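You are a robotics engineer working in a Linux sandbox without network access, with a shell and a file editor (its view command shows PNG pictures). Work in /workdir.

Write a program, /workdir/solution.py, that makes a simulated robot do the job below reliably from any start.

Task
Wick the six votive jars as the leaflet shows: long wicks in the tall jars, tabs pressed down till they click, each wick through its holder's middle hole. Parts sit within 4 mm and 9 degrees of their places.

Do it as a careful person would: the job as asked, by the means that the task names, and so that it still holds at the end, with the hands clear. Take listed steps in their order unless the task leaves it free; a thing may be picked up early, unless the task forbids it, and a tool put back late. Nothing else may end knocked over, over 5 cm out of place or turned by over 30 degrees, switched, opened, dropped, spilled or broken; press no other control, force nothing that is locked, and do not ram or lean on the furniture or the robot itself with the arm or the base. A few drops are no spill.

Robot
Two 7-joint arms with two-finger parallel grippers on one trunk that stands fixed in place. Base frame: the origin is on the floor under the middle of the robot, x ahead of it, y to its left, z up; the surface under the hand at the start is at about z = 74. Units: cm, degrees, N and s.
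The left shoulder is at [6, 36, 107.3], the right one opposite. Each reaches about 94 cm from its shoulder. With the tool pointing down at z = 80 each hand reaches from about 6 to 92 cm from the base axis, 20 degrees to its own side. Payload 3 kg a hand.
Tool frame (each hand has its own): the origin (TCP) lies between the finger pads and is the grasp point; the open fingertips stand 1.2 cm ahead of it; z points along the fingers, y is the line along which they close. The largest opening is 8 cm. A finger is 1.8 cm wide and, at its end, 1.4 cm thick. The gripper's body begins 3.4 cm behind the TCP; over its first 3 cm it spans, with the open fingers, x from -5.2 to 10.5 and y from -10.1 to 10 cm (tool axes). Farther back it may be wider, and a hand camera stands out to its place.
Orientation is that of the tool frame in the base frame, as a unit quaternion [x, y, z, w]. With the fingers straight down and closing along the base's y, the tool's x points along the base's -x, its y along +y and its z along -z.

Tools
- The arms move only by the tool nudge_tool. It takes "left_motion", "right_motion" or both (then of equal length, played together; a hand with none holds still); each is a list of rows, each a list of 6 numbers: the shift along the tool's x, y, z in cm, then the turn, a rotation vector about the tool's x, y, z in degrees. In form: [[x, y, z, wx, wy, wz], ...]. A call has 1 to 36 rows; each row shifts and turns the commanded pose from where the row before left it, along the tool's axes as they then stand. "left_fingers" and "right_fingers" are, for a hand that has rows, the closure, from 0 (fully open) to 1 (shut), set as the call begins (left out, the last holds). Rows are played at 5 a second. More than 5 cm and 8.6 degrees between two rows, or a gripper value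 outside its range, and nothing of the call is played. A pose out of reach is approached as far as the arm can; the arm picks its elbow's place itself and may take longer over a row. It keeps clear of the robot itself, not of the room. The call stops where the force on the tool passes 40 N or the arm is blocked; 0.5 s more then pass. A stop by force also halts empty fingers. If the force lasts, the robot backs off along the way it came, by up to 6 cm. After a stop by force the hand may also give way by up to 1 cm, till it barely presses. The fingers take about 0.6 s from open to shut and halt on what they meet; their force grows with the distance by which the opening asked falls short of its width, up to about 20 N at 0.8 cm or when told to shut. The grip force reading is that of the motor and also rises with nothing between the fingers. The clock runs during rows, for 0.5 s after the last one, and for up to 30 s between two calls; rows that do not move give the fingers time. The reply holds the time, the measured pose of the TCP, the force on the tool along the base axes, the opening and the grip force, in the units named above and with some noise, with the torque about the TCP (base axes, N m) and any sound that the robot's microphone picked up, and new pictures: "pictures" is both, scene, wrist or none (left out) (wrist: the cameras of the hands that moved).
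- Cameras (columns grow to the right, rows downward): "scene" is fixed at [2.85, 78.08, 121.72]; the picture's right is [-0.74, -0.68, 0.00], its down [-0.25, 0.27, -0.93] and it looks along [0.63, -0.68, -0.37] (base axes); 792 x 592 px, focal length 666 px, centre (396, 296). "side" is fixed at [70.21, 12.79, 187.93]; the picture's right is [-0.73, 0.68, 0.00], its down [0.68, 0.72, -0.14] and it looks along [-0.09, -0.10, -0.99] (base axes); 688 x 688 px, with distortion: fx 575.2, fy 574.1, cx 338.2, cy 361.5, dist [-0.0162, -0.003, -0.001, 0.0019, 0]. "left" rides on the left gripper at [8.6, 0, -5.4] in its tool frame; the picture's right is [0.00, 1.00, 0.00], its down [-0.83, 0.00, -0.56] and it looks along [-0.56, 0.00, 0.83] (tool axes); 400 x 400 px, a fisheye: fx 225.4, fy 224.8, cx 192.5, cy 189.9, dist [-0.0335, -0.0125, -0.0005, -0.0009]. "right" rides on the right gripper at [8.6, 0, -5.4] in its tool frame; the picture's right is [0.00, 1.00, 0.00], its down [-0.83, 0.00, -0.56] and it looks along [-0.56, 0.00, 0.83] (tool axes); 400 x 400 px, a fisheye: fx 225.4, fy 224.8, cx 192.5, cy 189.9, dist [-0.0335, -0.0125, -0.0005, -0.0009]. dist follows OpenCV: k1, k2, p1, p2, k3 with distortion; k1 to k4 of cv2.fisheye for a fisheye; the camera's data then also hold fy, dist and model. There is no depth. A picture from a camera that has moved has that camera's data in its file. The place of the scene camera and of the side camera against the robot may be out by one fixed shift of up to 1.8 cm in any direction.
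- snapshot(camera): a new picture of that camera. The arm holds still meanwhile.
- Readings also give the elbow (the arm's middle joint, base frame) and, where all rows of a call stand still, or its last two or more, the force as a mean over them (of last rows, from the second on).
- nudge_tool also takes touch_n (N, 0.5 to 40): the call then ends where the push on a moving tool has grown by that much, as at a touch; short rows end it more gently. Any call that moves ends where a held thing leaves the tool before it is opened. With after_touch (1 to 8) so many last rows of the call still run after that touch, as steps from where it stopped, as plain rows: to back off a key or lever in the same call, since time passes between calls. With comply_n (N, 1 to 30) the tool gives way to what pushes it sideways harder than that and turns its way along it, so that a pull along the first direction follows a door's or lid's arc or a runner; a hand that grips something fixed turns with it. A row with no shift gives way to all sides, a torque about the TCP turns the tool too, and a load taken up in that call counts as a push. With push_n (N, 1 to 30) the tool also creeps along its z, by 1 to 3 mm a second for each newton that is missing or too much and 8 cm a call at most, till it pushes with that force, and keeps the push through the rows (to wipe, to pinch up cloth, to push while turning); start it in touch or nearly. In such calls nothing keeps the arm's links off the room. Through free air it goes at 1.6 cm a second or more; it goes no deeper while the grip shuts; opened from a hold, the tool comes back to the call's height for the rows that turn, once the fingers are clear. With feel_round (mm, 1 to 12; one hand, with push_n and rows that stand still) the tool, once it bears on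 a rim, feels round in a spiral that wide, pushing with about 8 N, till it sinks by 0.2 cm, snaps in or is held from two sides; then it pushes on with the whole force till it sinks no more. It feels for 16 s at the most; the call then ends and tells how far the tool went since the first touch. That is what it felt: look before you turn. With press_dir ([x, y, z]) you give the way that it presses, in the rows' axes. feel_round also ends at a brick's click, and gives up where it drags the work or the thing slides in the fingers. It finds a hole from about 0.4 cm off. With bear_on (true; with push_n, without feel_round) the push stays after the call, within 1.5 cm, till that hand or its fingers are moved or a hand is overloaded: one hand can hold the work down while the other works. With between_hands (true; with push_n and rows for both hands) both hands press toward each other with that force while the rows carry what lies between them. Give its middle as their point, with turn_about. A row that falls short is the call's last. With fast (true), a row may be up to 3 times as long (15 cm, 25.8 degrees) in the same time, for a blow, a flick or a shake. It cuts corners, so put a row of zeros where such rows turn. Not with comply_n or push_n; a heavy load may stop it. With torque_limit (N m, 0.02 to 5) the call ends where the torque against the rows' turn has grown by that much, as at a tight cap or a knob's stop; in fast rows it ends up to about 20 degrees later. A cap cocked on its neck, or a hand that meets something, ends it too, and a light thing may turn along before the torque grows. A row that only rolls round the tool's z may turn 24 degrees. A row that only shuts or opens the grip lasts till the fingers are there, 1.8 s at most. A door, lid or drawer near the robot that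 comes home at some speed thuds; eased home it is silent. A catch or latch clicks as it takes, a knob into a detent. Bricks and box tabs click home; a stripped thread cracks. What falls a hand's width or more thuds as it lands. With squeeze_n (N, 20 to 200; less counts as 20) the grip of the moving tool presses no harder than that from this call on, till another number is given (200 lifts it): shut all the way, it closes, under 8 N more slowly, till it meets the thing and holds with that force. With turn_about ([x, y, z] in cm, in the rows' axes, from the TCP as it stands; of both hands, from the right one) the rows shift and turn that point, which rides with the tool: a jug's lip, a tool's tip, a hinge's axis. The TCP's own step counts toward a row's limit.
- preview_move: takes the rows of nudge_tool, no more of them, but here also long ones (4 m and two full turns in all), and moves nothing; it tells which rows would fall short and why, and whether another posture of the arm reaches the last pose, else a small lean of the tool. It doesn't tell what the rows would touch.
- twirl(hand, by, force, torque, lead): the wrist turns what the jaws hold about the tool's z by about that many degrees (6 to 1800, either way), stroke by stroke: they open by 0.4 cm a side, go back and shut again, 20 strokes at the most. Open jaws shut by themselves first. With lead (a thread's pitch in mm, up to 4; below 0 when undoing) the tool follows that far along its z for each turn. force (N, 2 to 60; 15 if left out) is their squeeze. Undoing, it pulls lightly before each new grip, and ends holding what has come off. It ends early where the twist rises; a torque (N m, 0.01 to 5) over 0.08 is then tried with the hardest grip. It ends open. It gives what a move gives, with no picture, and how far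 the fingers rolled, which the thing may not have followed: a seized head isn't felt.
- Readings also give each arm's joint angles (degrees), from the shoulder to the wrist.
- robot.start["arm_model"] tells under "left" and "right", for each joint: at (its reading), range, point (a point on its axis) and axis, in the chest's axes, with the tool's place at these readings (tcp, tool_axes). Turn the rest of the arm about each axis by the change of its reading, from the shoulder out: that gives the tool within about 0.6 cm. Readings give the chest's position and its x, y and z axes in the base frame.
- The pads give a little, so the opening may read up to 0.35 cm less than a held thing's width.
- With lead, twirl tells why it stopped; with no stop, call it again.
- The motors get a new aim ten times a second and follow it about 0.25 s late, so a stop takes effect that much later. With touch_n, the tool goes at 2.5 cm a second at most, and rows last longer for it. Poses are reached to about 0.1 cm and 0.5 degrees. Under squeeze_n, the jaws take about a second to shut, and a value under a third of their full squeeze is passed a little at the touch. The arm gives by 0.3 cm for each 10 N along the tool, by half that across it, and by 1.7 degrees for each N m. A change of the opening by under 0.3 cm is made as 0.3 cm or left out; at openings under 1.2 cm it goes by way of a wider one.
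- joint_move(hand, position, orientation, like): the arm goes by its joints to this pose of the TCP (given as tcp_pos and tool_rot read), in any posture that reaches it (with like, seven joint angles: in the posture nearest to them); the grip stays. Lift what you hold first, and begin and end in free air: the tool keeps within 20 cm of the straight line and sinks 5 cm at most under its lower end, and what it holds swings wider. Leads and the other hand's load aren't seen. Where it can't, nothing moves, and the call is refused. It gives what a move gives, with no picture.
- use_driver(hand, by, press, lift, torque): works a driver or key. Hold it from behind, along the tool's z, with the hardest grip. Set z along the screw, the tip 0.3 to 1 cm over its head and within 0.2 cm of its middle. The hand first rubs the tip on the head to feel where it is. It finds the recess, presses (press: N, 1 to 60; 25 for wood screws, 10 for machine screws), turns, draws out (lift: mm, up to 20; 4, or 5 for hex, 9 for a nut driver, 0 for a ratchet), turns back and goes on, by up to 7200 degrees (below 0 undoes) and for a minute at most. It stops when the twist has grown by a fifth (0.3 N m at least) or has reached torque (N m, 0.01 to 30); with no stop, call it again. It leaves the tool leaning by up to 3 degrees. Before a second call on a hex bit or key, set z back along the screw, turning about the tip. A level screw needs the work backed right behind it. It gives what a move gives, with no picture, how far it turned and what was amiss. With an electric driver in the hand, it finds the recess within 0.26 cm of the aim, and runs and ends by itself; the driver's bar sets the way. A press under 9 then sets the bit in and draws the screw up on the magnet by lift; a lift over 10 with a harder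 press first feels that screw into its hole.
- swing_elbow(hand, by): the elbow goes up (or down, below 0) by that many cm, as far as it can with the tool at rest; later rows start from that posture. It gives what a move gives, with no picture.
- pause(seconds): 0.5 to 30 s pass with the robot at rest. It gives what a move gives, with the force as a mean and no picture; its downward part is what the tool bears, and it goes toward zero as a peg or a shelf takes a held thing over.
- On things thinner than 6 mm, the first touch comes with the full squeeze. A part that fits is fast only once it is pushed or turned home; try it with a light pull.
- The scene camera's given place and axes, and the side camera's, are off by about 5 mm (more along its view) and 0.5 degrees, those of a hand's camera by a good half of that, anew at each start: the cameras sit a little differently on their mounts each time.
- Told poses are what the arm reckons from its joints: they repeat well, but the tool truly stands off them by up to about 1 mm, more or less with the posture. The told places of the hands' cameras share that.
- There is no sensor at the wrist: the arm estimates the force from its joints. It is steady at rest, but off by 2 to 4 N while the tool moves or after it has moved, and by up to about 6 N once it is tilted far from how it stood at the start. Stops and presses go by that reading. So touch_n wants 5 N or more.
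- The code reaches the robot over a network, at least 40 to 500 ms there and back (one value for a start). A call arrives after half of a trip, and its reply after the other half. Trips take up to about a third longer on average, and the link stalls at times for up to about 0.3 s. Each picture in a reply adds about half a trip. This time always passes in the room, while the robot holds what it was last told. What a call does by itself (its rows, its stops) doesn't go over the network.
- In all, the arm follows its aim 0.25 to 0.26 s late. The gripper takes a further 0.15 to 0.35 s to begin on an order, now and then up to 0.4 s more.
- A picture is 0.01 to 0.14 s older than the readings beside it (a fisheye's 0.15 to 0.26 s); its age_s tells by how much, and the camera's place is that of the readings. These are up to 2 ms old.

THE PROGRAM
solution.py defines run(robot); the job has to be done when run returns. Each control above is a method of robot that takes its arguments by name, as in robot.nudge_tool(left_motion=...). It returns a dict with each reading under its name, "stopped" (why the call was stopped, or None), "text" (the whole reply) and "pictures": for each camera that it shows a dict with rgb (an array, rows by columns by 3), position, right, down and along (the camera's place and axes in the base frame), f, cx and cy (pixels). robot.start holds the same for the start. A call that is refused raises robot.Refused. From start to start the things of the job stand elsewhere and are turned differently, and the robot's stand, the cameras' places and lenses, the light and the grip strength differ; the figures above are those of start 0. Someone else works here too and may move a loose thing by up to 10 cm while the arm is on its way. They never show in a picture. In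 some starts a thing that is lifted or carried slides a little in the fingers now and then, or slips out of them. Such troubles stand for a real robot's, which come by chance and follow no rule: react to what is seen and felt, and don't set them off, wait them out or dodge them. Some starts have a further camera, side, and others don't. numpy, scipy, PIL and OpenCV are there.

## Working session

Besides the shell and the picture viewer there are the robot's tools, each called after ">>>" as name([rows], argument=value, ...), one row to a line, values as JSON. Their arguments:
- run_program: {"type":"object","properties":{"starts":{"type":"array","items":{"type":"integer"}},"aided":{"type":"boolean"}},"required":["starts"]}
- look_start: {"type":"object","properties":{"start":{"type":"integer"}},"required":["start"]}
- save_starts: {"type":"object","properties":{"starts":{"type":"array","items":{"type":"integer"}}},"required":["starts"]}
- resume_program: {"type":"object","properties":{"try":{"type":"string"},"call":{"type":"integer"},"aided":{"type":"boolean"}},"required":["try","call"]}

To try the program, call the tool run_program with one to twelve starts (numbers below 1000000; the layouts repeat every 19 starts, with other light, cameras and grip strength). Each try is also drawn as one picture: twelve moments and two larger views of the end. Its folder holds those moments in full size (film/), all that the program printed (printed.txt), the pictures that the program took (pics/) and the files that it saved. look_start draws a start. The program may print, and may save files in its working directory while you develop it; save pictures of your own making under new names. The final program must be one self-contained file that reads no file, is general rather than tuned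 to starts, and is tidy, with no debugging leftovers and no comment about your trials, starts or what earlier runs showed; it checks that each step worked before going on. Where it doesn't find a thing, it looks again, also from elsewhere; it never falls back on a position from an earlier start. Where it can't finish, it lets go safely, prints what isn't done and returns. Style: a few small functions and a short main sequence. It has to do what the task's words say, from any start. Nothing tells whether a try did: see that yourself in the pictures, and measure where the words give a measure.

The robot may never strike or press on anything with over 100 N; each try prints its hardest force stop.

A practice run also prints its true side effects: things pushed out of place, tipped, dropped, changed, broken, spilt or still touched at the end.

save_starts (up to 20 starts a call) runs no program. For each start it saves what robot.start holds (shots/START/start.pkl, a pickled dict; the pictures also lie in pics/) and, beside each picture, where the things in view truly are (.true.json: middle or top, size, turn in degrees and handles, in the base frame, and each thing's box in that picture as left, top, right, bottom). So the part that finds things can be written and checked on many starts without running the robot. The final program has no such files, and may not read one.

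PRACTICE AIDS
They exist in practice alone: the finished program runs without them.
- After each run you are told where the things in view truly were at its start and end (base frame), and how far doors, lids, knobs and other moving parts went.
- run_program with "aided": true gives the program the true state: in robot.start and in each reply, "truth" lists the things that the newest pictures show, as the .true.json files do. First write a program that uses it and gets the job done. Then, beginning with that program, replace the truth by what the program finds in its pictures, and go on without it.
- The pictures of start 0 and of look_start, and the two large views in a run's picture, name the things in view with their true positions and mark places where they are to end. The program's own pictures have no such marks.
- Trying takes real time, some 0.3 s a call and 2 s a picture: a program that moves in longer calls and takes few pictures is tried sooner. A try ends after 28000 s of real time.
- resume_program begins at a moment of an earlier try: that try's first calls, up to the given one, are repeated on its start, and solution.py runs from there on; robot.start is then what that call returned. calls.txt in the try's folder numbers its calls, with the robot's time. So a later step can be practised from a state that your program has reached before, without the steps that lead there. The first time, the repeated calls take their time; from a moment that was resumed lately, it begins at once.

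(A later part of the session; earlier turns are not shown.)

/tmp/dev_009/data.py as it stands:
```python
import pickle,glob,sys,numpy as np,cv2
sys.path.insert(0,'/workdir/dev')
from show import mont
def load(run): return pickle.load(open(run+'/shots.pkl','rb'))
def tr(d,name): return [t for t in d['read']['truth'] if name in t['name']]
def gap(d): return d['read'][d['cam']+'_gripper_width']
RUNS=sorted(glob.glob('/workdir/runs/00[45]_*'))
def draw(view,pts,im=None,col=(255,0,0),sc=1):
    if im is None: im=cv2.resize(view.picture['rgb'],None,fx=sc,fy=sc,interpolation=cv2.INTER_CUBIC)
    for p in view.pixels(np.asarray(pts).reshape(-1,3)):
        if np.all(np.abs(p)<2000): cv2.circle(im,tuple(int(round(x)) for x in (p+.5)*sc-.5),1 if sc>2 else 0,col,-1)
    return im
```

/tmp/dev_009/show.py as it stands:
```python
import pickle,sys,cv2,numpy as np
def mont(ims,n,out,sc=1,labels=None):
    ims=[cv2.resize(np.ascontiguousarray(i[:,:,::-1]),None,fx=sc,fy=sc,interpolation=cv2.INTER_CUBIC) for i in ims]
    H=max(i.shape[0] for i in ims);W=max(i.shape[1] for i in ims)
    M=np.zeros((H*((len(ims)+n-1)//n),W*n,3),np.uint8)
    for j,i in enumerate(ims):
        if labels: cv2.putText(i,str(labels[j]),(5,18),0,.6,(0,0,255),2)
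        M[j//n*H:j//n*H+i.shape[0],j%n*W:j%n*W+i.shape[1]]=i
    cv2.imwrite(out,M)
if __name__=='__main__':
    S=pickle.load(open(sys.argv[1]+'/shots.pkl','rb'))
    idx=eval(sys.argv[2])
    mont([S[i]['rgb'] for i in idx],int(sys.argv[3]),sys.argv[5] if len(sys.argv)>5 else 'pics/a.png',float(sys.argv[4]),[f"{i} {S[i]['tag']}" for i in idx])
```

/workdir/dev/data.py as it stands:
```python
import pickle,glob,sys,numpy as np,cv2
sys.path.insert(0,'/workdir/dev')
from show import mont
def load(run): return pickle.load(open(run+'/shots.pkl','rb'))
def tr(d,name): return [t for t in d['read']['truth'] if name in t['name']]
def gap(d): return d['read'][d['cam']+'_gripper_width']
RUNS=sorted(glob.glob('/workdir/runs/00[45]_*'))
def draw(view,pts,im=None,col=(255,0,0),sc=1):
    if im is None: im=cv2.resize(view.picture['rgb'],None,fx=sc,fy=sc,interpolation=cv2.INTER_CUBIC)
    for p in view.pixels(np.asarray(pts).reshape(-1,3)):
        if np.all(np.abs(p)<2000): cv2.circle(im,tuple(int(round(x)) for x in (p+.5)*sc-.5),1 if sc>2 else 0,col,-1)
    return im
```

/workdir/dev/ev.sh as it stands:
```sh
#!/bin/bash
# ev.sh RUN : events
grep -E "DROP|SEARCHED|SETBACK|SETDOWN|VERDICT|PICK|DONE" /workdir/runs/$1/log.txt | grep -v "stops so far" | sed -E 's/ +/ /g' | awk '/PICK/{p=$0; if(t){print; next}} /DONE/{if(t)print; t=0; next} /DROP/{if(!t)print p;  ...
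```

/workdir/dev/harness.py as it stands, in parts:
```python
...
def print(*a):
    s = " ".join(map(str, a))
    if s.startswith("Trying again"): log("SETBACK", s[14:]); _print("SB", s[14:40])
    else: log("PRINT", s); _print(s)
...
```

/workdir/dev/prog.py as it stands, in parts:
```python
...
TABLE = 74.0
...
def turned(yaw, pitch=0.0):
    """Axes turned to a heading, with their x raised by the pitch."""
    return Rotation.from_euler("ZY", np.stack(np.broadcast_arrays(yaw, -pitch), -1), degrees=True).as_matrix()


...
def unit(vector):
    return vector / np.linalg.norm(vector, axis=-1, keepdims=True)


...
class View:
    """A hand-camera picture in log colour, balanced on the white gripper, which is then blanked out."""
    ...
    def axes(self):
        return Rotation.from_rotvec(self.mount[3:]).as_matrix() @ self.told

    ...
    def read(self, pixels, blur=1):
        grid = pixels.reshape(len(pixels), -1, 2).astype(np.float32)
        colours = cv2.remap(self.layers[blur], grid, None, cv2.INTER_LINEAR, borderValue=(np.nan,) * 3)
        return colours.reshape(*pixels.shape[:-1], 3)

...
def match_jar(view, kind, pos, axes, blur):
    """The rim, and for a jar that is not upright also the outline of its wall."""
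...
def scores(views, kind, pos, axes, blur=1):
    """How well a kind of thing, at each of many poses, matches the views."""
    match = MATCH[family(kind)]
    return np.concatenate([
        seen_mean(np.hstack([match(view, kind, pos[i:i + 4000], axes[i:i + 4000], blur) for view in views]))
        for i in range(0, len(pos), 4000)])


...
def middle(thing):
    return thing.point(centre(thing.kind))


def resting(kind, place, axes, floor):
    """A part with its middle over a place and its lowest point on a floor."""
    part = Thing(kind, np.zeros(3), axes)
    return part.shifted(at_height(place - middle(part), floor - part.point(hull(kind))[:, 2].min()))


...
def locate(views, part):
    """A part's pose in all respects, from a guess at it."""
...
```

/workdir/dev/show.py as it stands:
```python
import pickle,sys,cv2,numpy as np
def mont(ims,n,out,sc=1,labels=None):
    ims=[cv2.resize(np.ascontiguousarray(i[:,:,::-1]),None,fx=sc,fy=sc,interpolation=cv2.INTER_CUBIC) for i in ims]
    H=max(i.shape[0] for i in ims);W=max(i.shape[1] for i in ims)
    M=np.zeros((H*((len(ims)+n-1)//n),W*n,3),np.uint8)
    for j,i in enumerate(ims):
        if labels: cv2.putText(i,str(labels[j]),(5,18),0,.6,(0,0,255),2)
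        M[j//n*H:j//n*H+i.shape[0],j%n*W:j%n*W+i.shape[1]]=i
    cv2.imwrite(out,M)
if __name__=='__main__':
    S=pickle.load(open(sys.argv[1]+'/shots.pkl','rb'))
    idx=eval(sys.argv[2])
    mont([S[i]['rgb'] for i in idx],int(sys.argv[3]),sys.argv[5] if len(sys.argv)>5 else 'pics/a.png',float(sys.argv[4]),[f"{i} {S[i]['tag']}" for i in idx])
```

```bash
cd /workdir; dev/ev.sh 018_start88 190 | tail -22; echo ======; dev/ev.sh 018_start90 190 | tail -25
```

```text
 209.8 #99 SETBACK a short jar isn't where it was.
 256.3 #112 SEARCHED <short jar [68.36 66.56 76.7 ] y-0 l0 s0.70 | err [0.16 0.06 0. ]>
 256.3 #113 PICK left <short jar [68.36 66.56 76.7 ] y-0 l0 s0.70 | err [0.16 0.06 0. ]> (0, 0, -0.8) [68.36 66.56 78.6 30. 0. ] gap 8.0 skew 0 cost 0.0
 284.3 #128 DONE seat_jar
 520.0 #275 PICK left <holder [57.38 3.2 76.45] y163 l0 s0.00 | err [-0.12 0.1 -0.05] dy0> (0, 0, -0.1) [ 57.38 3.2 77.45 -16.65 0. ] gap 2.6 skew 0 cost 0.4
541.1 #284 slip
 605.3 #297 SEARCHED <holder [63.56 13.62 74.45] y1 l180 s0.73 | err [ 0.06 0.02 -0.05] dy-0 tilt180>
 605.3 #298 PICK left <holder [56.15 -0.92 76.45] y163 l0 s0.00 | err [-0.05 0.18 -0.05] dy0> (0, 0, -0.1) [ 56.15 -0.92 77.45 -16.65 0. ] gap 2.6 skew 0 cost 0.4
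637.9 #312 slip
 703.7 #325 SEARCHED <holder [63.53 21.15 82.53] y96 l1 s0.81 | err [0.13 0.05 0.03] dy0 tilt0>
 703.7 #326 PICK left <holder [54.92 -5.04 76.45] y163 l0 s0.00 | err [-0.08 0.16 -0.05] dy0> (0, 0, -0.1) [ 54.92 -5.04 77.45 -16.65 0. ] gap 2.6 skew 0 cost 0.5
 737.9 #344 DONE thread_holder
 823.2 #387 VERDICT [('small wick holder', [63.5, 13.6, 74.5], np.float64(7.42), 1.0, 180)]
 823.2 #387 PRINT VERDICT 1 bad; calls 387 clock 823
======
 428.5 #141 SEARCHED nothing
 461.5 #147 SEARCHED nothing
 492.0 #153 SEARCHED nothing
 529.1 #160 SEARCHED <tall jar [104.63 43.02 76.85] y152 l47 s0.43 | err [38.13 30.02 -2.05] tilt0>
 529.1 #161 PICK left <short jar [50.73 33.18 76.7 ] y0 l0 s0.63 | err [-0.27 0.08 0. ]> (0, 0, -0.8) [50.73 33.18 78.6 -0. 0. ] gap 8.0 skew 0 cost 0.0
 557.5 #176 DONE seat_jar
 606.4 #208 PICK left <long wick [76. -1.86 79.75] y0 l0 s0.67 | err [0. 0.04 0.05]> (0, 0, -0.7) [ 75.89 -1.8 84.44 -30. 10. ] gap 2.41 skew 0 cost 0.6
631.6 #218 slip
 696.1 #230 SEARCHED <long wick [52.7 10.31 80.95] y-0 l0 s0.67 | err [-0.1 0.01 0.05]>
 696.1 #231 PICK left <long wick [52.7 10.31 80.95] y-0 l0 s0.67 | err [-0.1 0.01 0.05]> (0, 0, -0.7) [ 52.7 10.31 85.5 -30. 0. ] gap 2.41 skew 0 cost 0.0
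 723.0 #244 DONE press_wick
 870.1 #310 PICK left <holder [53.31 2.64 76.45] y164 l0 s0.00 | err [-0.09 0.04 -0.05] dy1> (0, 0, -0.1) [ 53.31 2.64 77.45 -16.49 0. ] gap 2.6 skew 0 cost 0.4
898.9 #324 slip
 966.3 #337 SEARCHED <holder [62.49 13.15 76.66] y93 l0 s0.69 | err [-0.11 -0.05 -0.04] dy-0>
 982.5 #357 PICK left <holder [62.49 13.15 76.66] y93 l0 s0.69 | err [-0.11 -0.05 -0.04] dy-0> (-3.8, 0, -0.6) [ 62.71 8.86 77.74 -87.11 -60. ] gap 2.8 skew 0 cost 16.5
1017.6 #364 SETDOWN <holder [52. 38. 74.46] y0 l0 s0.00 | err [-10.5 24.8 -2.24] dy88> 0
1035.3 #375 PICK left <holder [51.73 37.92 74.46] y-2 l0 s0.76 | err [ 0.03 -0.08 -0.04] dy1> (0, 0, -0.1) [51.73 37.92 75.46 -2.38 0. ] gap 2.6 skew 0 cost 0.7
1067.0 #392 DONE thread_holder
1067.0 #393 PICK left <holder [52.09 -1.48 76.45] y164 l0 s0.00 | err [-0.11 0.02 -0.05] dy1> (0, 0, -0.1) [ 52.09 -1.48 77.45 -16.49 0. ] gap 2.6 skew 0 cost 0.4
1099.3 #407 slip
1166.2 #420 SEARCHED <holder [46.17 13.12 82.51] y91 l1 s0.85 | err [-0.03 0.02 0.01] dy0>
1166.2 #421 PICK left <holder [50.87 -5.6 76.45] y164 l0 s0.00 | err [-0.03 -0. -0.05] dy1> (0, 0, -0.1) [ 50.87 -5.6 77.45 -16.49 0. ] gap 2.6 skew 0 cost 0.5
1201.5 #438 DONE thread_holder
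1285.1 #482 VERDICT [('small wick holder', [46.2, 13.1, 82.5], np.float64(0.42), -89.0, 0), ('tall votive jar', [54.4, 56.3, 76.8], np.float64(33.18), -79.0, 90), ('small wick holder', [47.2
1285.1 #482 PRINT VERDICT 4 bad; calls 482 clock 1285
```

```bash
cd /workdir; dev/ev.sh 018_start90 190 | head -22; ls runs/018_start90 runs/018_start90/film; grep VERDICT runs/018_start90/log.txt | head -1 | cut -c1-600; cat dev/sh.py
```

```text
 195.4 #81 PICK left <tall jar [61.05 72.24 77.9 ] y0 l0 s0.59 | err [ 0.15 -0.06 -0. ]> (0, 0, -0.8) [61.05 72.24 81. 30. 0. ] gap 8.0 skew 0 cost 0.0
218.8 #89 slip
 266.1 #102 SEARCHED nothing
 289.0 #109 SEARCHED nothing
 350.6 #121 SEARCHED nothing
 405.2 #135 SEARCHED nothing
 428.5 #141 SEARCHED nothing
 461.5 #147 SEARCHED nothing
 492.0 #153 SEARCHED nothing
 529.1 #160 SEARCHED <tall jar [104.63 43.02 76.85] y152 l47 s0.43 | err [38.13 30.02 -2.05] tilt0>
 529.1 #161 PICK left <short jar [50.73 33.18 76.7 ] y0 l0 s0.63 | err [-0.27 0.08 0. ]> (0, 0, -0.8) [50.73 33.18 78.6 -0. 0. ] gap 8.0 skew 0 cost 0.0
 557.5 #176 DONE seat_jar
 606.4 #208 PICK left <long wick [76. -1.86 79.75] y0 l0 s0.67 | err [0. 0.04 0.05]> (0, 0, -0.7) [ 75.89 -1.8 84.44 -30. 10. ] gap 2.41 skew 0 cost 0.6
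631.6 #218 slip
 696.1 #230 SEARCHED <long wick [52.7 10.31 80.95] y-0 l0 s0.67 | err [-0.1 0.01 0.05]>
 696.1 #231 PICK left <long wick [52.7 10.31 80.95] y-0 l0 s0.67 | err [-0.1 0.01 0.05]> (0, 0, -0.7) [ 52.7 10.31 85.5 -30. 0. ] gap 2.41 skew 0 cost 0.0
 723.0 #244 DONE press_wick
 870.1 #310 PICK left <holder [53.31 2.64 76.45] y164 l0 s0.00 | err [-0.09 0.04 -0.05] dy1> (0, 0, -0.1) [ 53.31 2.64 77.45 -16.49 0. ] gap 2.6 skew 0 cost 0.4
898.9 #324 slip
 966.3 #337 SEARCHED <holder [62.49 13.15 76.66] y93 l0 s0.69 | err [-0.11 -0.05 -0.04] dy-0>
 982.5 #357 PICK left <holder [62.49 13.15 76.66] y93 l0 s0.69 | err [-0.11 -0.05 -0.04] dy-0> (-3.8, 0, -0.6) [ 62.71 8.86 77.74 -87.11 -60. ] gap 2.8 skew 0 cost 16.5
1017.6 #364 SETDOWN <holder [52. 38. 74.46] y0 l0 s0.00 | err [-10.5 24.8 -2.24] dy88> 0
runs/018_start90:
calls.txt
film
film.png
log.txt
pics
printed.txt
shots.pkl
solution.py

runs/018_start90/film:
00_0s.png
01_40s.png
02_85s.png
03_136s.png
04_195s.png
05_280s.png
06_373s.png
07_538s.png
08_760s.png
09_952s.png
10_1152s.png
11_1285s.png
1285.1 #482 VERDICT [('small wick holder', [46.2, 13.1, 82.5], np.float64(0.42), -89.0, 0), ('tall votive jar', [54.4, 56.3, 76.8], np.float64(33.18), -79.0, 90), ('small wick holder', [47.2, -17.9, 76.5], np.float64(31.28), -17.0, 0), ('long wick', [74.3, -5.5, 79.7], np.float64(20.1), 64.0, 0)]
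"""sh.py RUN i j k [zoom x0 y0 size]"""
import sys; sys.path.insert(0,'/workdir/dev')
from data import *
S=load('runs/'+sys.argv[1]); ids=eval(sys.argv[2]); x,y,n=eval(sys.argv[3]) if sys.argv[3:] else (0,0,400); out=int(sys.argv[4]) if sys.argv[4:] else 500
ims=[cv2.resize(S[i]['rgb'][y:y+n,x:x+n],(out,out),interpolation=cv2.INTER_CUBIC) for i in ids]
c=min(len(ims),3 if len(ims)!=4 else 2); ims+= [ims[0]*0]*(-len(ims)%c)
cv2.imwrite('/tmp/v.png',np.vstack([np.hstack(ims[i:i+c]) for i in range(0,len(ims),c)])[...,::-1])
```

View /workdir/runs/018_start90/film/05_280s.png

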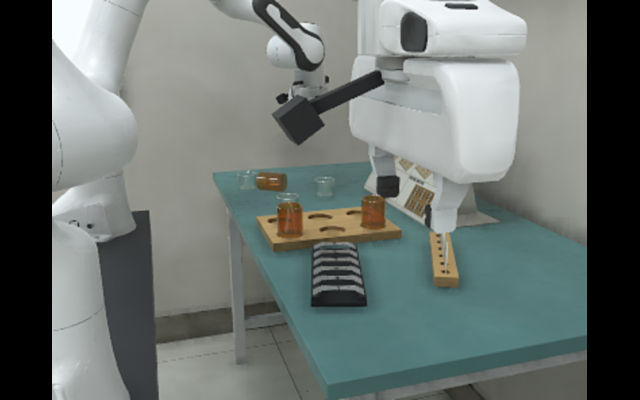

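```bash
cd /workdir; grep -n -E "^ *(19[5-9]|2[0-9][0-9])\.[0-9] #" runs/018_start90/log.txt | cut -c1-220 | head -30; cat dev/data.py | head -40
```

```text
74: 195.4 #80    shot 25 left [ 46.39  13.31  86.96 -29.8    0.25] assemble/fit_all/advance/seat_jar/release
75: 195.4 #80    confirm <tall jar [46.47 13.31 78.9 ] y0 l0 s0.00 | err [-0.03  0.11 -0.  ]> -> <tall jar [46.37 13.26 78.9 ] y0 l0 s0.43 | err [-0.13  0.06 -0.  ]>
76: 195.4 #80 DONE seat_jar
77: 195.4 #81 PICK left <tall jar [61.05 72.24 77.9 ] y0 l0 s0.59 | err [ 0.15 -0.06 -0.  ]> (0, 0, -0.8) [61.05 72.24 81.   30.    0.  ] gap 8.0 skew 0 cost 0.0
78: 202.3 #83    shot 26 left [61.05 72.24 86.05 30.    0.  ] assemble/fit_all/advance/pick
79: 202.3 #83    confirm <tall jar [61.05 72.24 77.9 ] y0 l0 s0.59 | err [ 0.15 -0.06 -0.  ]> -> <tall jar [60.79 72.28 77.9 ] y0 l0 s0.76 | err [-0.11 -0.02 -0.  ]>
80: 205.3 #85    lower left 0.03 [-0.1  0.3  0.8] 
81: 207.3 #86    got 5.78 <tall jar [60.8  72.26 77.9 ] y0 l0 s0.76 | err [-0.1  -0.04 -0.  ]>
82: 208.6 #88    DROP
83: 218.8 #89 SETBACK a part slipped out of the fingers.
84: 218.8 #89 SEARCH tall jar [59.25 51.66 87.19] [([52.5, 58.9, 76.9], -127.0, 90)]
85: 223.2 #92    shot 27 left [ 61.84  52.42  95.15  16.38 -30.  ] assemble/fit_all/advance/recover/search/look_at/looks_from
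86: 228.7 #94    shot 28 left [ 54.09  56.58  94.1  -43.62   0.  ] assemble/fit_all/advance/recover/search/look_at/looks_from
87: 237.0 #96    shot 29 left [57.57 44.72 93.97 76.38  0.  ] assemble/fit_all/advance/recover/search/look_at/looks_from
88: 237.0 #96    likeliest 
92: 252.8 #98    shot 30 left [ 52.94  58.27  89.46 116.12 -10.  ] assemble/fit_all/advance/recover/search/examine/look_at/looks_from
93: 259.5 #100    shot 31 left [ 52.04  58.58  88.43  26.12 -10.  ] assemble/fit_all/advance/recover/search/examine/look_at/looks_from
94: 266.1 #102    shot 32 left [ 52.35  59.47  88.34 -63.88 -10.  ] assemble/fit_all/advance/recover/search/examine/look_at/looks_from
95: 266.1 #102    likeliest 
97: 266.1 #102 SEARCHED nothing
98: 266.1 #102 SEARCH tall jar [70.  55.5  0. ] [([52.5, 58.9, 76.9], -127.0, 90)]
99: 275.3 #105    shot 33 left [ 68.76  55.12  95.29  16.95 -18.  ] assemble/fit_all/advance/search_table/<genexpr>/search/look_at/looks_from
100: 280.7 #107    shot 34 left [ 64.79  60.37  94.12 -43.05   0.  ] assemble/fit_all/advance/search_table/<genexpr>/search/look_at/looks_from
101: 289.0 #109    shot 35 left [68.39 48.55 93.97 76.95  0.  ] assemble/fit_all/advance/search_table/<genexpr>/search/look_at/looks_from
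102: 289.0 #109    likeliest 
106: 289.0 #109 SEARCHED nothing
107: 289.0 #109 SEARCH tall jar [47.5 55.5  0. ] [([52.5, 58.9, 76.9], -127.0, 90)]
import pickle,glob,sys,numpy as np,cv2
sys.path.insert(0,'/workdir/dev')
from show import mont
def load(run): return pickle.load(open(run+'/shots.pkl','rb'))
def tr(d,name): return [t for t in d['read']['truth'] if name in t['name']]
def gap(d): return d['read'][d['cam']+'_gripper_width']
RUNS=sorted(glob.glob('/workdir/runs/00[45]_*'))
def draw(view,pts,im=None,col=(255,0,0),sc=1):
    if im is None: im=cv2.resize(view.picture['rgb'],None,fx=sc,fy=sc,interpolation=cv2.INTER_CUBIC)
    for p in view.pixels(np.asarray(pts).reshape(-1,3)):
        if np.all(np.abs(p)<2000): cv2.circle(im,tuple(int(round(x)) for x in (p+.5)*sc-.5),1 if sc>2 else 0,col,-1)
    return im
```

```bash
cd /workdir; sed -n '88,106p' runs/018_start90/log.txt | cut -c1-220; python dev/sh.py 018_start90 "[27,28,29,30,31,32]" "(0,0,400)" 400; cat dev/ts.sh; sed -n 1,60p dev/t_search.py; cat dev/mkcases.py | head -50
```

```text
 237.0 #96    likeliest 
        <tall jar [52.64 58.87 76.9 ] y-128 l90 s0.31 | err [ 0.14 -0.03 -0.  ] tilt90> 
        <tall jar [66.79 48.06 77.35] y-143 l81 s0.18 | err [ 14.29 -10.84   0.45] tilt90> 
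        <tall jar [66.16 47.8  82.16] y45 l96 s0.17 | err [ 13.66 -11.1    5.26] tilt90>
 252.8 #98    shot 30 left [ 52.94  58.27  89.46 116.12 -10.  ] assemble/fit_all/advance/recover/search/examine/look_at/looks_from
 259.5 #100    shot 31 left [ 52.04  58.58  88.43  26.12 -10.  ] assemble/fit_all/advance/recover/search/examine/look_at/looks_from
 266.1 #102    shot 32 left [ 52.35  59.47  88.34 -63.88 -10.  ] assemble/fit_all/advance/recover/search/examine/look_at/looks_from
 266.1 #102    likeliest 
        <tall jar [52.55 58.78 76.9 ] y-127 l90 s0.34 | err [ 0.05 -0.12 -0.  ] tilt90>
 266.1 #102 SEARCHED nothing
 266.1 #102 SEARCH tall jar [70.  55.5  0. ] [([52.5, 58.9, 76.9], -127.0, 90)]
 275.3 #105    shot 33 left [ 68.76  55.12  95.29  16.95 -18.  ] assemble/fit_all/advance/search_table/<genexpr>/search/look_at/looks_from
 280.7 #107    shot 34 left [ 64.79  60.37  94.12 -43.05   0.  ] assemble/fit_all/advance/search_table/<genexpr>/search/look_at/looks_from
 289.0 #109    shot 35 left [68.39 48.55 93.97 76.95  0.  ] assemble/fit_all/advance/search_table/<genexpr>/search/look_at/looks_from
 289.0 #109    likeliest 
        <tall jar [80.77 42.55 76.9 ] y-72 l90 s0.23 | err [ 28.27 -16.35  -0.  ] tilt90> 
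        <tall jar [80.86 49.07 77.44] y-155 l74 s0.23 | err [28.36 -9.83  0.54] tilt90> 
        <tall jar [76.55 42.57 76.89] y-46 l119 s0.19 | err [ 24.05 -16.33  -0.01] tilt90>
 289.0 #109 SEARCHED nothing
cd /workdir; export OMP_NUM_THREADS=1; python dev/t_search.py "$1" 0 > /tmp/s0 2>&1 & python dev/t_search.py "$1" 1 > /tmp/s1 2>&1; wait; cat /tmp/s0 /tmp/s1 | sort
import sys,glob,re,time; sys.path.insert(0,'dev')
from data import *
from prog import *
np.set_printoptions(precision=1,suppress=True)
def scene_of(c):
    sc=Scene(); d=c['scene']; sc.fixed={k:Thing(*v) for k,v in d['fixed'].items()}; sc.loose=[Thing(*p) for p in d['parts']]; sc.top=d['top']
    return sc,Thing(*d['lost'])
NAME={"tall jar":"tall","short jar":"short votive","long wick":"long","holder":"holder"}
def truth_of(c,sc,lost):
    T=[t for t in c['views'][0]['read']['truth'] if NAME.get(lost.kind,'?') in t['name']]
    K=[middle(p) for p in sc.loose if p.kind==lost.kind]
    return max(T,key=lambda t:min([np.linalg.norm(k-t['centre']) for k in K],default=0)) if T else None
def show(p,t):
    return f"s{p.score:.2f} l{p.lean:.0f} "+(f"e{np.linalg.norm(middle(p)-t['centre']):.1f}/{middle(p)[2]-t['centre'][2]:.1f}" if t else str(middle(p)))
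if __name__=='__main__':
  C=[c for c in pickle.load(open('/tmp/cases.pkl','rb')) if sys.argv[1] in c['scene']['lost'][0]]
  for c in C[int(sys.argv[2])::2]:
    sc,lost=scene_of(c); t=truth_of(c,sc,lost); t0=time.process_time()
    V=[View(d,d['mount'],d['gap']) for d in c['views']]
    V=unexplained(V,sc)
    g=sweep(V,sc,lost.kind,sc.perches(at_height(middle(lost),BOARD_TOP),17)); t1=time.process_time()
    P=likeliest(V,sc,g)
    W=unexplained([View(d,d['mount'],d['gap']) for d in c['close']],sc)
    Q=[likeliest(W,sc,look_alikes(p))[:1] for p in P[:2]] if W else []
    print(c['name'][9:].ljust(8),t and (t['centre'][2],t['tilt']),f'{t1-t0:.0f}+{time.process_time()-t1:.0f}s',' | '.join(show(p,t) for p in P[:2]),'==>',' | '.join(show(q[0],t) for q in Q if q),flush=True)
import sys,glob,re; sys.path.insert(0,'dev')
from data import *
C=[]
for r in sorted(glob.glob('runs/01[1-9]_*')):
    S=load(r); L=open(r+'/log.txt').read().split('\n')
    fresh=[int(re.search(r'#(\d+)',l)[1]) for l in L if 'slipped out' in l]
    for c in fresh:
        D=[d for d in S if d['scene'] and d['scene']['id']==c]
        first=[d for d in D[:3] if 'examine' not in d['tag']]
        if first: C.append(dict(name=r[5:]+f'#{c}',views=[{k:v for k,v in d.items() if k!='scene'} for d in first],scene=first[0]['scene'],
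                                close=[{k:v for k,v in d.items() if k!='scene'} for d in D[len(first):len(first)+3] if 'examine' in d['tag']]))
pickle.dump(C,open('/tmp/cases.pkl','wb')); print(len(C))
```

View /tmp/v.png

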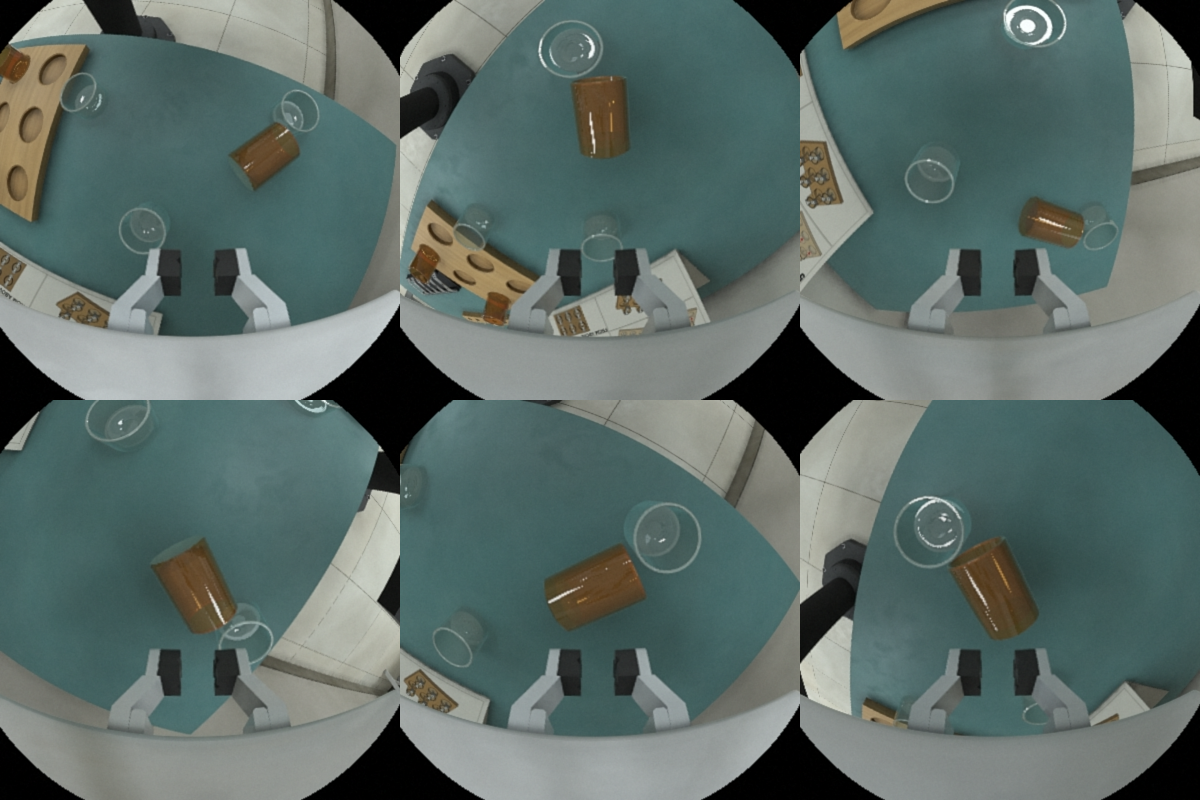

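```bash
cd /workdir; python dev/mkcases.py; time bash dev/ts.sh jar | cut -c1-200
```

```text
19#198   (76.7, 0) 5+10s s0.59 l0 e0.1/0.0 | s0.23 l67 e3.2/0.1 ==> s0.71 l0 e0.1/0.0 | s0.71 l0 e0.2/0.0
19#72    (76.9, 90) 5+11s s0.35 l90 e0.2/-0.0 | s0.29 l88 e7.6/-0.6 ==> s0.38 l90 e0.2/-0.0 | s0.30 l88 e7.6/-0.5
25#105   (77.9, 0) 5+10s s0.66 l0 e0.2/0.0 | s0.21 l94 e15.9/0.7 ==> s0.75 l0 e0.1/0.0
25#166   (76.7, 0) 5+10s s0.64 l0 e0.1/0.0 | s0.26 l60 e3.6/-0.8 ==> s0.70 l0 e0.1/0.0 | s0.38 l26 e1.6/-0.7
26#131   (76.7, 0) 5+10s s0.66 l0 e0.1/0.0 | s0.31 l37 e20.2/3.1 ==> s0.72 l0 e0.1/0.0 | s0.29 l47 e21.0/2.6
26#169   (76.7, 0) 5+10s s0.64 l0 e0.1/0.0 | s0.27 l65 e3.6/-0.2 ==> s0.72 l0 e0.2/0.0 | s0.34 l36 e2.1/-0.6
26#58    (77.9, 0) 5+10s s0.67 l0 e0.2/0.0 | s0.25 l7 e12.2/-0.4 ==> s0.78 l0 e0.2/0.0 | s0.17 l145 e11.7/0.1
27#93    (77.9, 0) 5+10s s0.62 l0 e0.2/0.0 | s0.25 l76 e15.6/-0.5 ==> s0.75 l0 e0.2/0.0
28#91    (78.7, 25) 5+10s s0.57 l24 e0.2/-0.2 | s0.22 l72 e16.0/-1.7 ==> s0.69 l25 e0.2/0.1 | s0.23 l71 e16.1/-1.0
30#159   (76.7, 0) 5+10s s0.64 l0 e0.1/0.0 | s0.25 l63 e3.5/-0.6 ==> s0.71 l0 e0.1/0.0 | s0.48 l13 e0.7/-0.3
30#88    (77.9, 0) 5+9s s0.68 l0 e0.1/0.0 | s0.19 l0 e9.0/0.0 ==> s0.77 l0 e0.1/0.0 | s0.20 l145 e8.8/-0.3Traceback (most recent call last):
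  File "/workdir/dev/mkcases.py", line 5, in <module>
    S=load(r); L=open(r+'/log.txt').read().split('\n')
  File "/workdir/dev/data.py", line 4, in load
    def load(run): return pickle.load(open(run+'/shots.pkl','rb'))
                                      ~~~~^^^^^^^^^^^^^^^^^^^^^^^
FileNotFoundError: [Errno 2] No such file or directory: 'runs/017_start74/shots.pkl'

real	1m30.853s
user	2m44.813s
sys	0m1.457s
```

```bash
cd /workdir; sed -i "s/for r in sorted(glob.glob('runs\/01\[1-9\]_\*')):/for r in sorted(p[:-10] for p in glob.glob('runs\/01[1-9]_*\/shots.pkl')):/" dev/mkcases.py; python dev/mkcases.py
cat > dev/t_lying.py <<'E'
import sys,glob,re; sys.path.insert(0,'dev')
from data import *
for r in sorted(glob.glob('runs/0*/shots.pkl')):
    try: S=pickle.load(open(r,'rb'))
    except Exception as e: continue
    ids=[]
    for i,d in enumerate(S):
        for t in d['read'].get('truth',[]):
            if 'jar' in t['name'] and t.get('tilt',0)>60 and t['centre'][2]<80: ids.append((i,t['name'][:5],t['tilt']))
    if ids: print(r,len(ids),ids[0],ids[-1])
E
python dev/t_lying.py
```

```text
149
runs/004_start4/shots.pkl 1 (19, 'tall ', 89) (19, 'tall ', 89)
runs/005_start11/shots.pkl 43 (31, 'short', 90) (73, 'short', 90)
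runs/006_start10/shots.pkl 60 (6, 'tall ', 90) (65, 'tall ', 90)
runs/009_start8/shots.pkl 42 (365, 'tall ', 90) (406, 'tall ', 90)
runs/011_start16/shots.pkl 164 (145, 'tall ', 66) (284, 'short', 91)
runs/011_start19/shots.pkl 10 (24, 'tall ', 90) (33, 'tall ', 90)
runs/013_start49/shots.pkl 7 (37, 'short', 75) (43, 'short', 75)
runs/015_start49/shots.pkl 34 (78, 'tall ', 66) (111, 'tall ', 76)
runs/018_start90/shots.pkl 98 (27, 'tall ', 90) (124, 'tall ', 90)
```

```bash
cd /workdir; cat > dev/t_lying2.py <<'E'
import sys,glob,re; sys.path.insert(0,'dev')
from data import *
from prog import *
import prog
np.set_printoptions(precision=2,suppress=True,linewidth=200)
out=[]
for r in ['005_start11','006_start10','011_start16','011_start19','018_start90']:
    S=load('runs/'+r); groups={}
    for i,d in enumerate(S):
        if 'mount' not in d: continue
        for t in d['read'].get('truth',[]):
            if 'jar' in t['name'] and abs(t.get('tilt',0)-90)<3 and t['centre'][2]<80:
                eye=np.array(d['position']); v=np.array(t['centre'])-eye
                if np.linalg.norm(v)<33 and unit(v)@np.array(d['along'])>0.8:
                    groups.setdefault((t['name'][:5].strip(),tuple(np.round(t['centre'],0))),[]).append((d,t))
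    for k,g in groups.items():
        if len(g)>=2: out.append((r,k,[({a:b for a,b in d.items() if a!='scene'},t) for d,t in g[:6]])); print(r,k,len(g),g[0][1])
pickle.dump(out,open('/tmp/lying.pkl','wb'))
E
python dev/t_lying2.py | cut -c1-330
```

```text
011_start16 ('short', (np.float64(30.0), np.float64(1.0), np.float64(77.0))) 7 {'name': 'short votive jar', 'centre': [29.9, 1.2, 76.9], 'size': [5.8, 5.8, 5.4], 'yaw': 93.0, 'tilt': 91, 'foot_top_z': [72.8, 80.9]}
011_start19 ('tall', (np.float64(80.0), np.float64(16.0), np.float64(77.0))) 6 {'name': 'tall votive jar', 'centre': [79.7, 16.4, 76.9], 'size': [5.8, 5.8, 7.8], 'yaw': -112.0, 'tilt': 90, 'foot_top_z': [73.8, 80.0]}
011_start19 ('tall', (np.float64(66.0), np.float64(27.0), np.float64(77.0))) 2 {'name': 'tall votive jar', 'centre': [66.3, 26.8, 76.9], 'size': [5.8, 5.8, 7.8], 'yaw': -91.0, 'tilt': 90, 'foot_top_z': [73.3, 80.5]}
018_start90 ('tall', (np.float64(52.0), np.float64(59.0), np.float64(77.0))) 15 {'name': 'tall votive jar', 'centre': [52.5, 58.9, 76.9], 'size': [5.8, 5.8, 7.8], 'yaw': -127.0, 'tilt': 90, 'foot_top_z': [72.9, 80.9]}
```

```bash
cd /workdir; cat > dev/t_lying3.py <<'E'
import sys,glob,re; sys.path.insert(0,'dev')
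from data import *
from prog import *
np.set_printoptions(precision=2,suppress=True,linewidth=200)
ims=[]
for r,k,g in pickle.load(open('/tmp/lying.pkl','rb')):
    kind=k[0]+' jar'; t=g[0][1]
    V=[View(d,d['mount'],d['gap']) for d,_ in g][-3:]
    for yaw in (0,180):
        p=locate(V,resting(kind,np.array(t['centre']),turned(t['yaw']+yaw,90),TABLE))
        M=np.array([match_jar(v,kind,p.pos[None],p.axes[None],1)[0] for v in V])
        print(r,kind,yaw,f'{p.score:.2f} l{p.lean:.0f}',middle(p)-t['centre'],np.array([np.nanmean(M[:,a:b]) for a,b in ((0,32),(32,48),(48,56),(56,64),(64,99))]))
    ims+=[v.picture['rgb'] for v in V[:2]]
cv2.imwrite('/tmp/v.png',np.vstack([np.hstack(ims[:4]),np.hstack(ims[4:8])])[...,::-1])
E
python dev/t_lying3.py 2>&1 | grep -v -i -E "warn|nanmean"
```

```text
011_start16 short jar 0 0.26 l80 [-0.26 -0.06  0.  ] [0.19 0.36 0.39 0.21  nan]
011_start16 short jar 180 0.26 l82 [-0.25 -1.    0.41] [0.22 0.34 0.36 0.14  nan]
011_start19 tall jar 0 0.18 l73 [ 0.11 -1.39  0.01] [0.1  0.17 0.43 0.34  nan]
011_start19 tall jar 180 0.16 l101 [-0.37 -0.85 -0.77] [0.02 0.23 0.25 0.48  nan]
011_start19 tall jar 0 0.20 l72 [-0.58 -1.04 -0.26] [0.16 0.17 0.43 0.19  nan]
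011_start19 tall jar 180 0.29 l67 [-0.08  1.21 -0.44] [0.36 0.14 0.52 0.06  nan]
018_start90 tall jar 0 0.14 l115 [ 0.71  0.51 -0.37] [0.04 0.23 0.07 0.41  nan]
018_start90 tall jar 180 0.13 l89 [ 0.79  0.78 -0.08] [0.08 0.2  0.29 0.08  nan]
```

View /tmp/v.png

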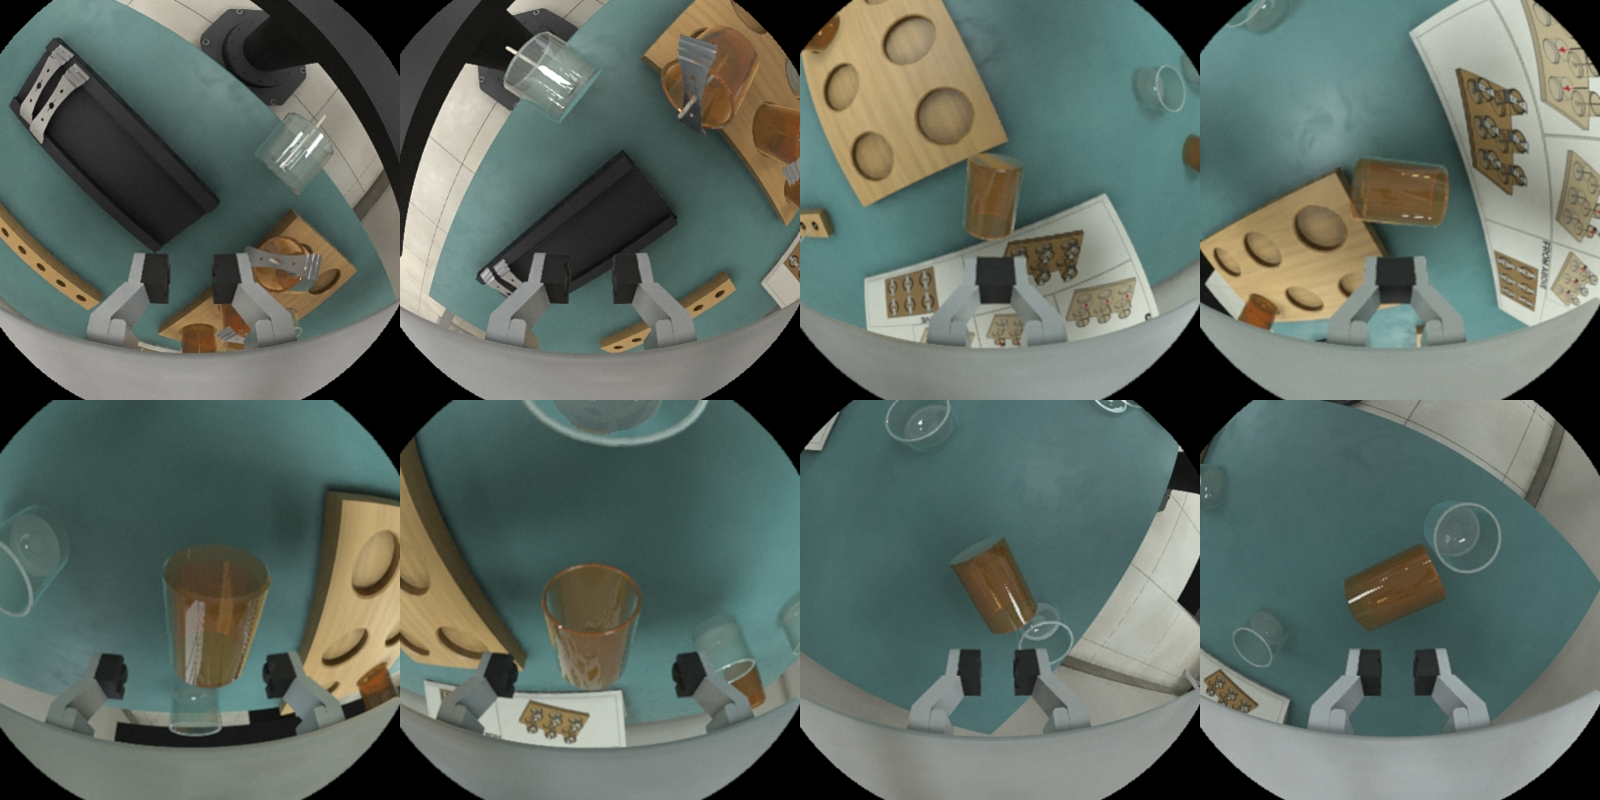

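```bash
cd /workdir; python - <<'E'
s=open('dev/t_lying3.py').read()
s=s.replace("    for yaw in (0,180):\n","    ys=np.arange(0,360,6.); R=[resting(kind,np.array(t['centre']),turned(y,90),TABLE) for y in ys]\n    y0=ys[scores(V,kind,np.array([q.pos for q in R]),np.array([q.axes for q in R]),2).argmax()]\n    for yaw in (y0,y0+180):\n").replace("t['yaw']+yaw","yaw")
open('dev/t_lying3.py','w').write(s)
E
python dev/t_lying3.py 2>&1 | grep -v -i -E "warn|nanmean"
```

```text
011_start16 short jar 0.0 0.42 l93 [-0.07  0.06  0.03] [0.31 0.5  0.69 0.43  nan]
011_start16 short jar 180.0 0.36 l94 [-0.14  0.09  0.11] [0.22 0.49 0.36 0.68  nan]
011_start19 tall jar 336.0 0.29 l87 [-0.03  0.01 -0.02] [0.08 0.52 0.41 0.58  nan]
011_start19 tall jar 516.0 0.38 l91 [-0.25  0.09  0.04] [0.26 0.53 0.56 0.37  nan]
011_start19 tall jar 0.0 0.45 l90 [0.13 0.09 0.11] [0.45 0.45 0.48 0.42  nan]
011_start19 tall jar 180.0 0.27 l89 [-0.23  0.09  0.04] [0.09 0.46 0.45 0.43  nan]
018_start90 tall jar 318.0 0.34 l90 [ 0.05 -0.12 -0.01] [0.3  0.42 0.44 0.28  nan]
018_start90 tall jar 498.0 0.25 l91 [-0.09  0.16 -0.2 ] [0.01 0.45 0.56 0.51  nan]
```

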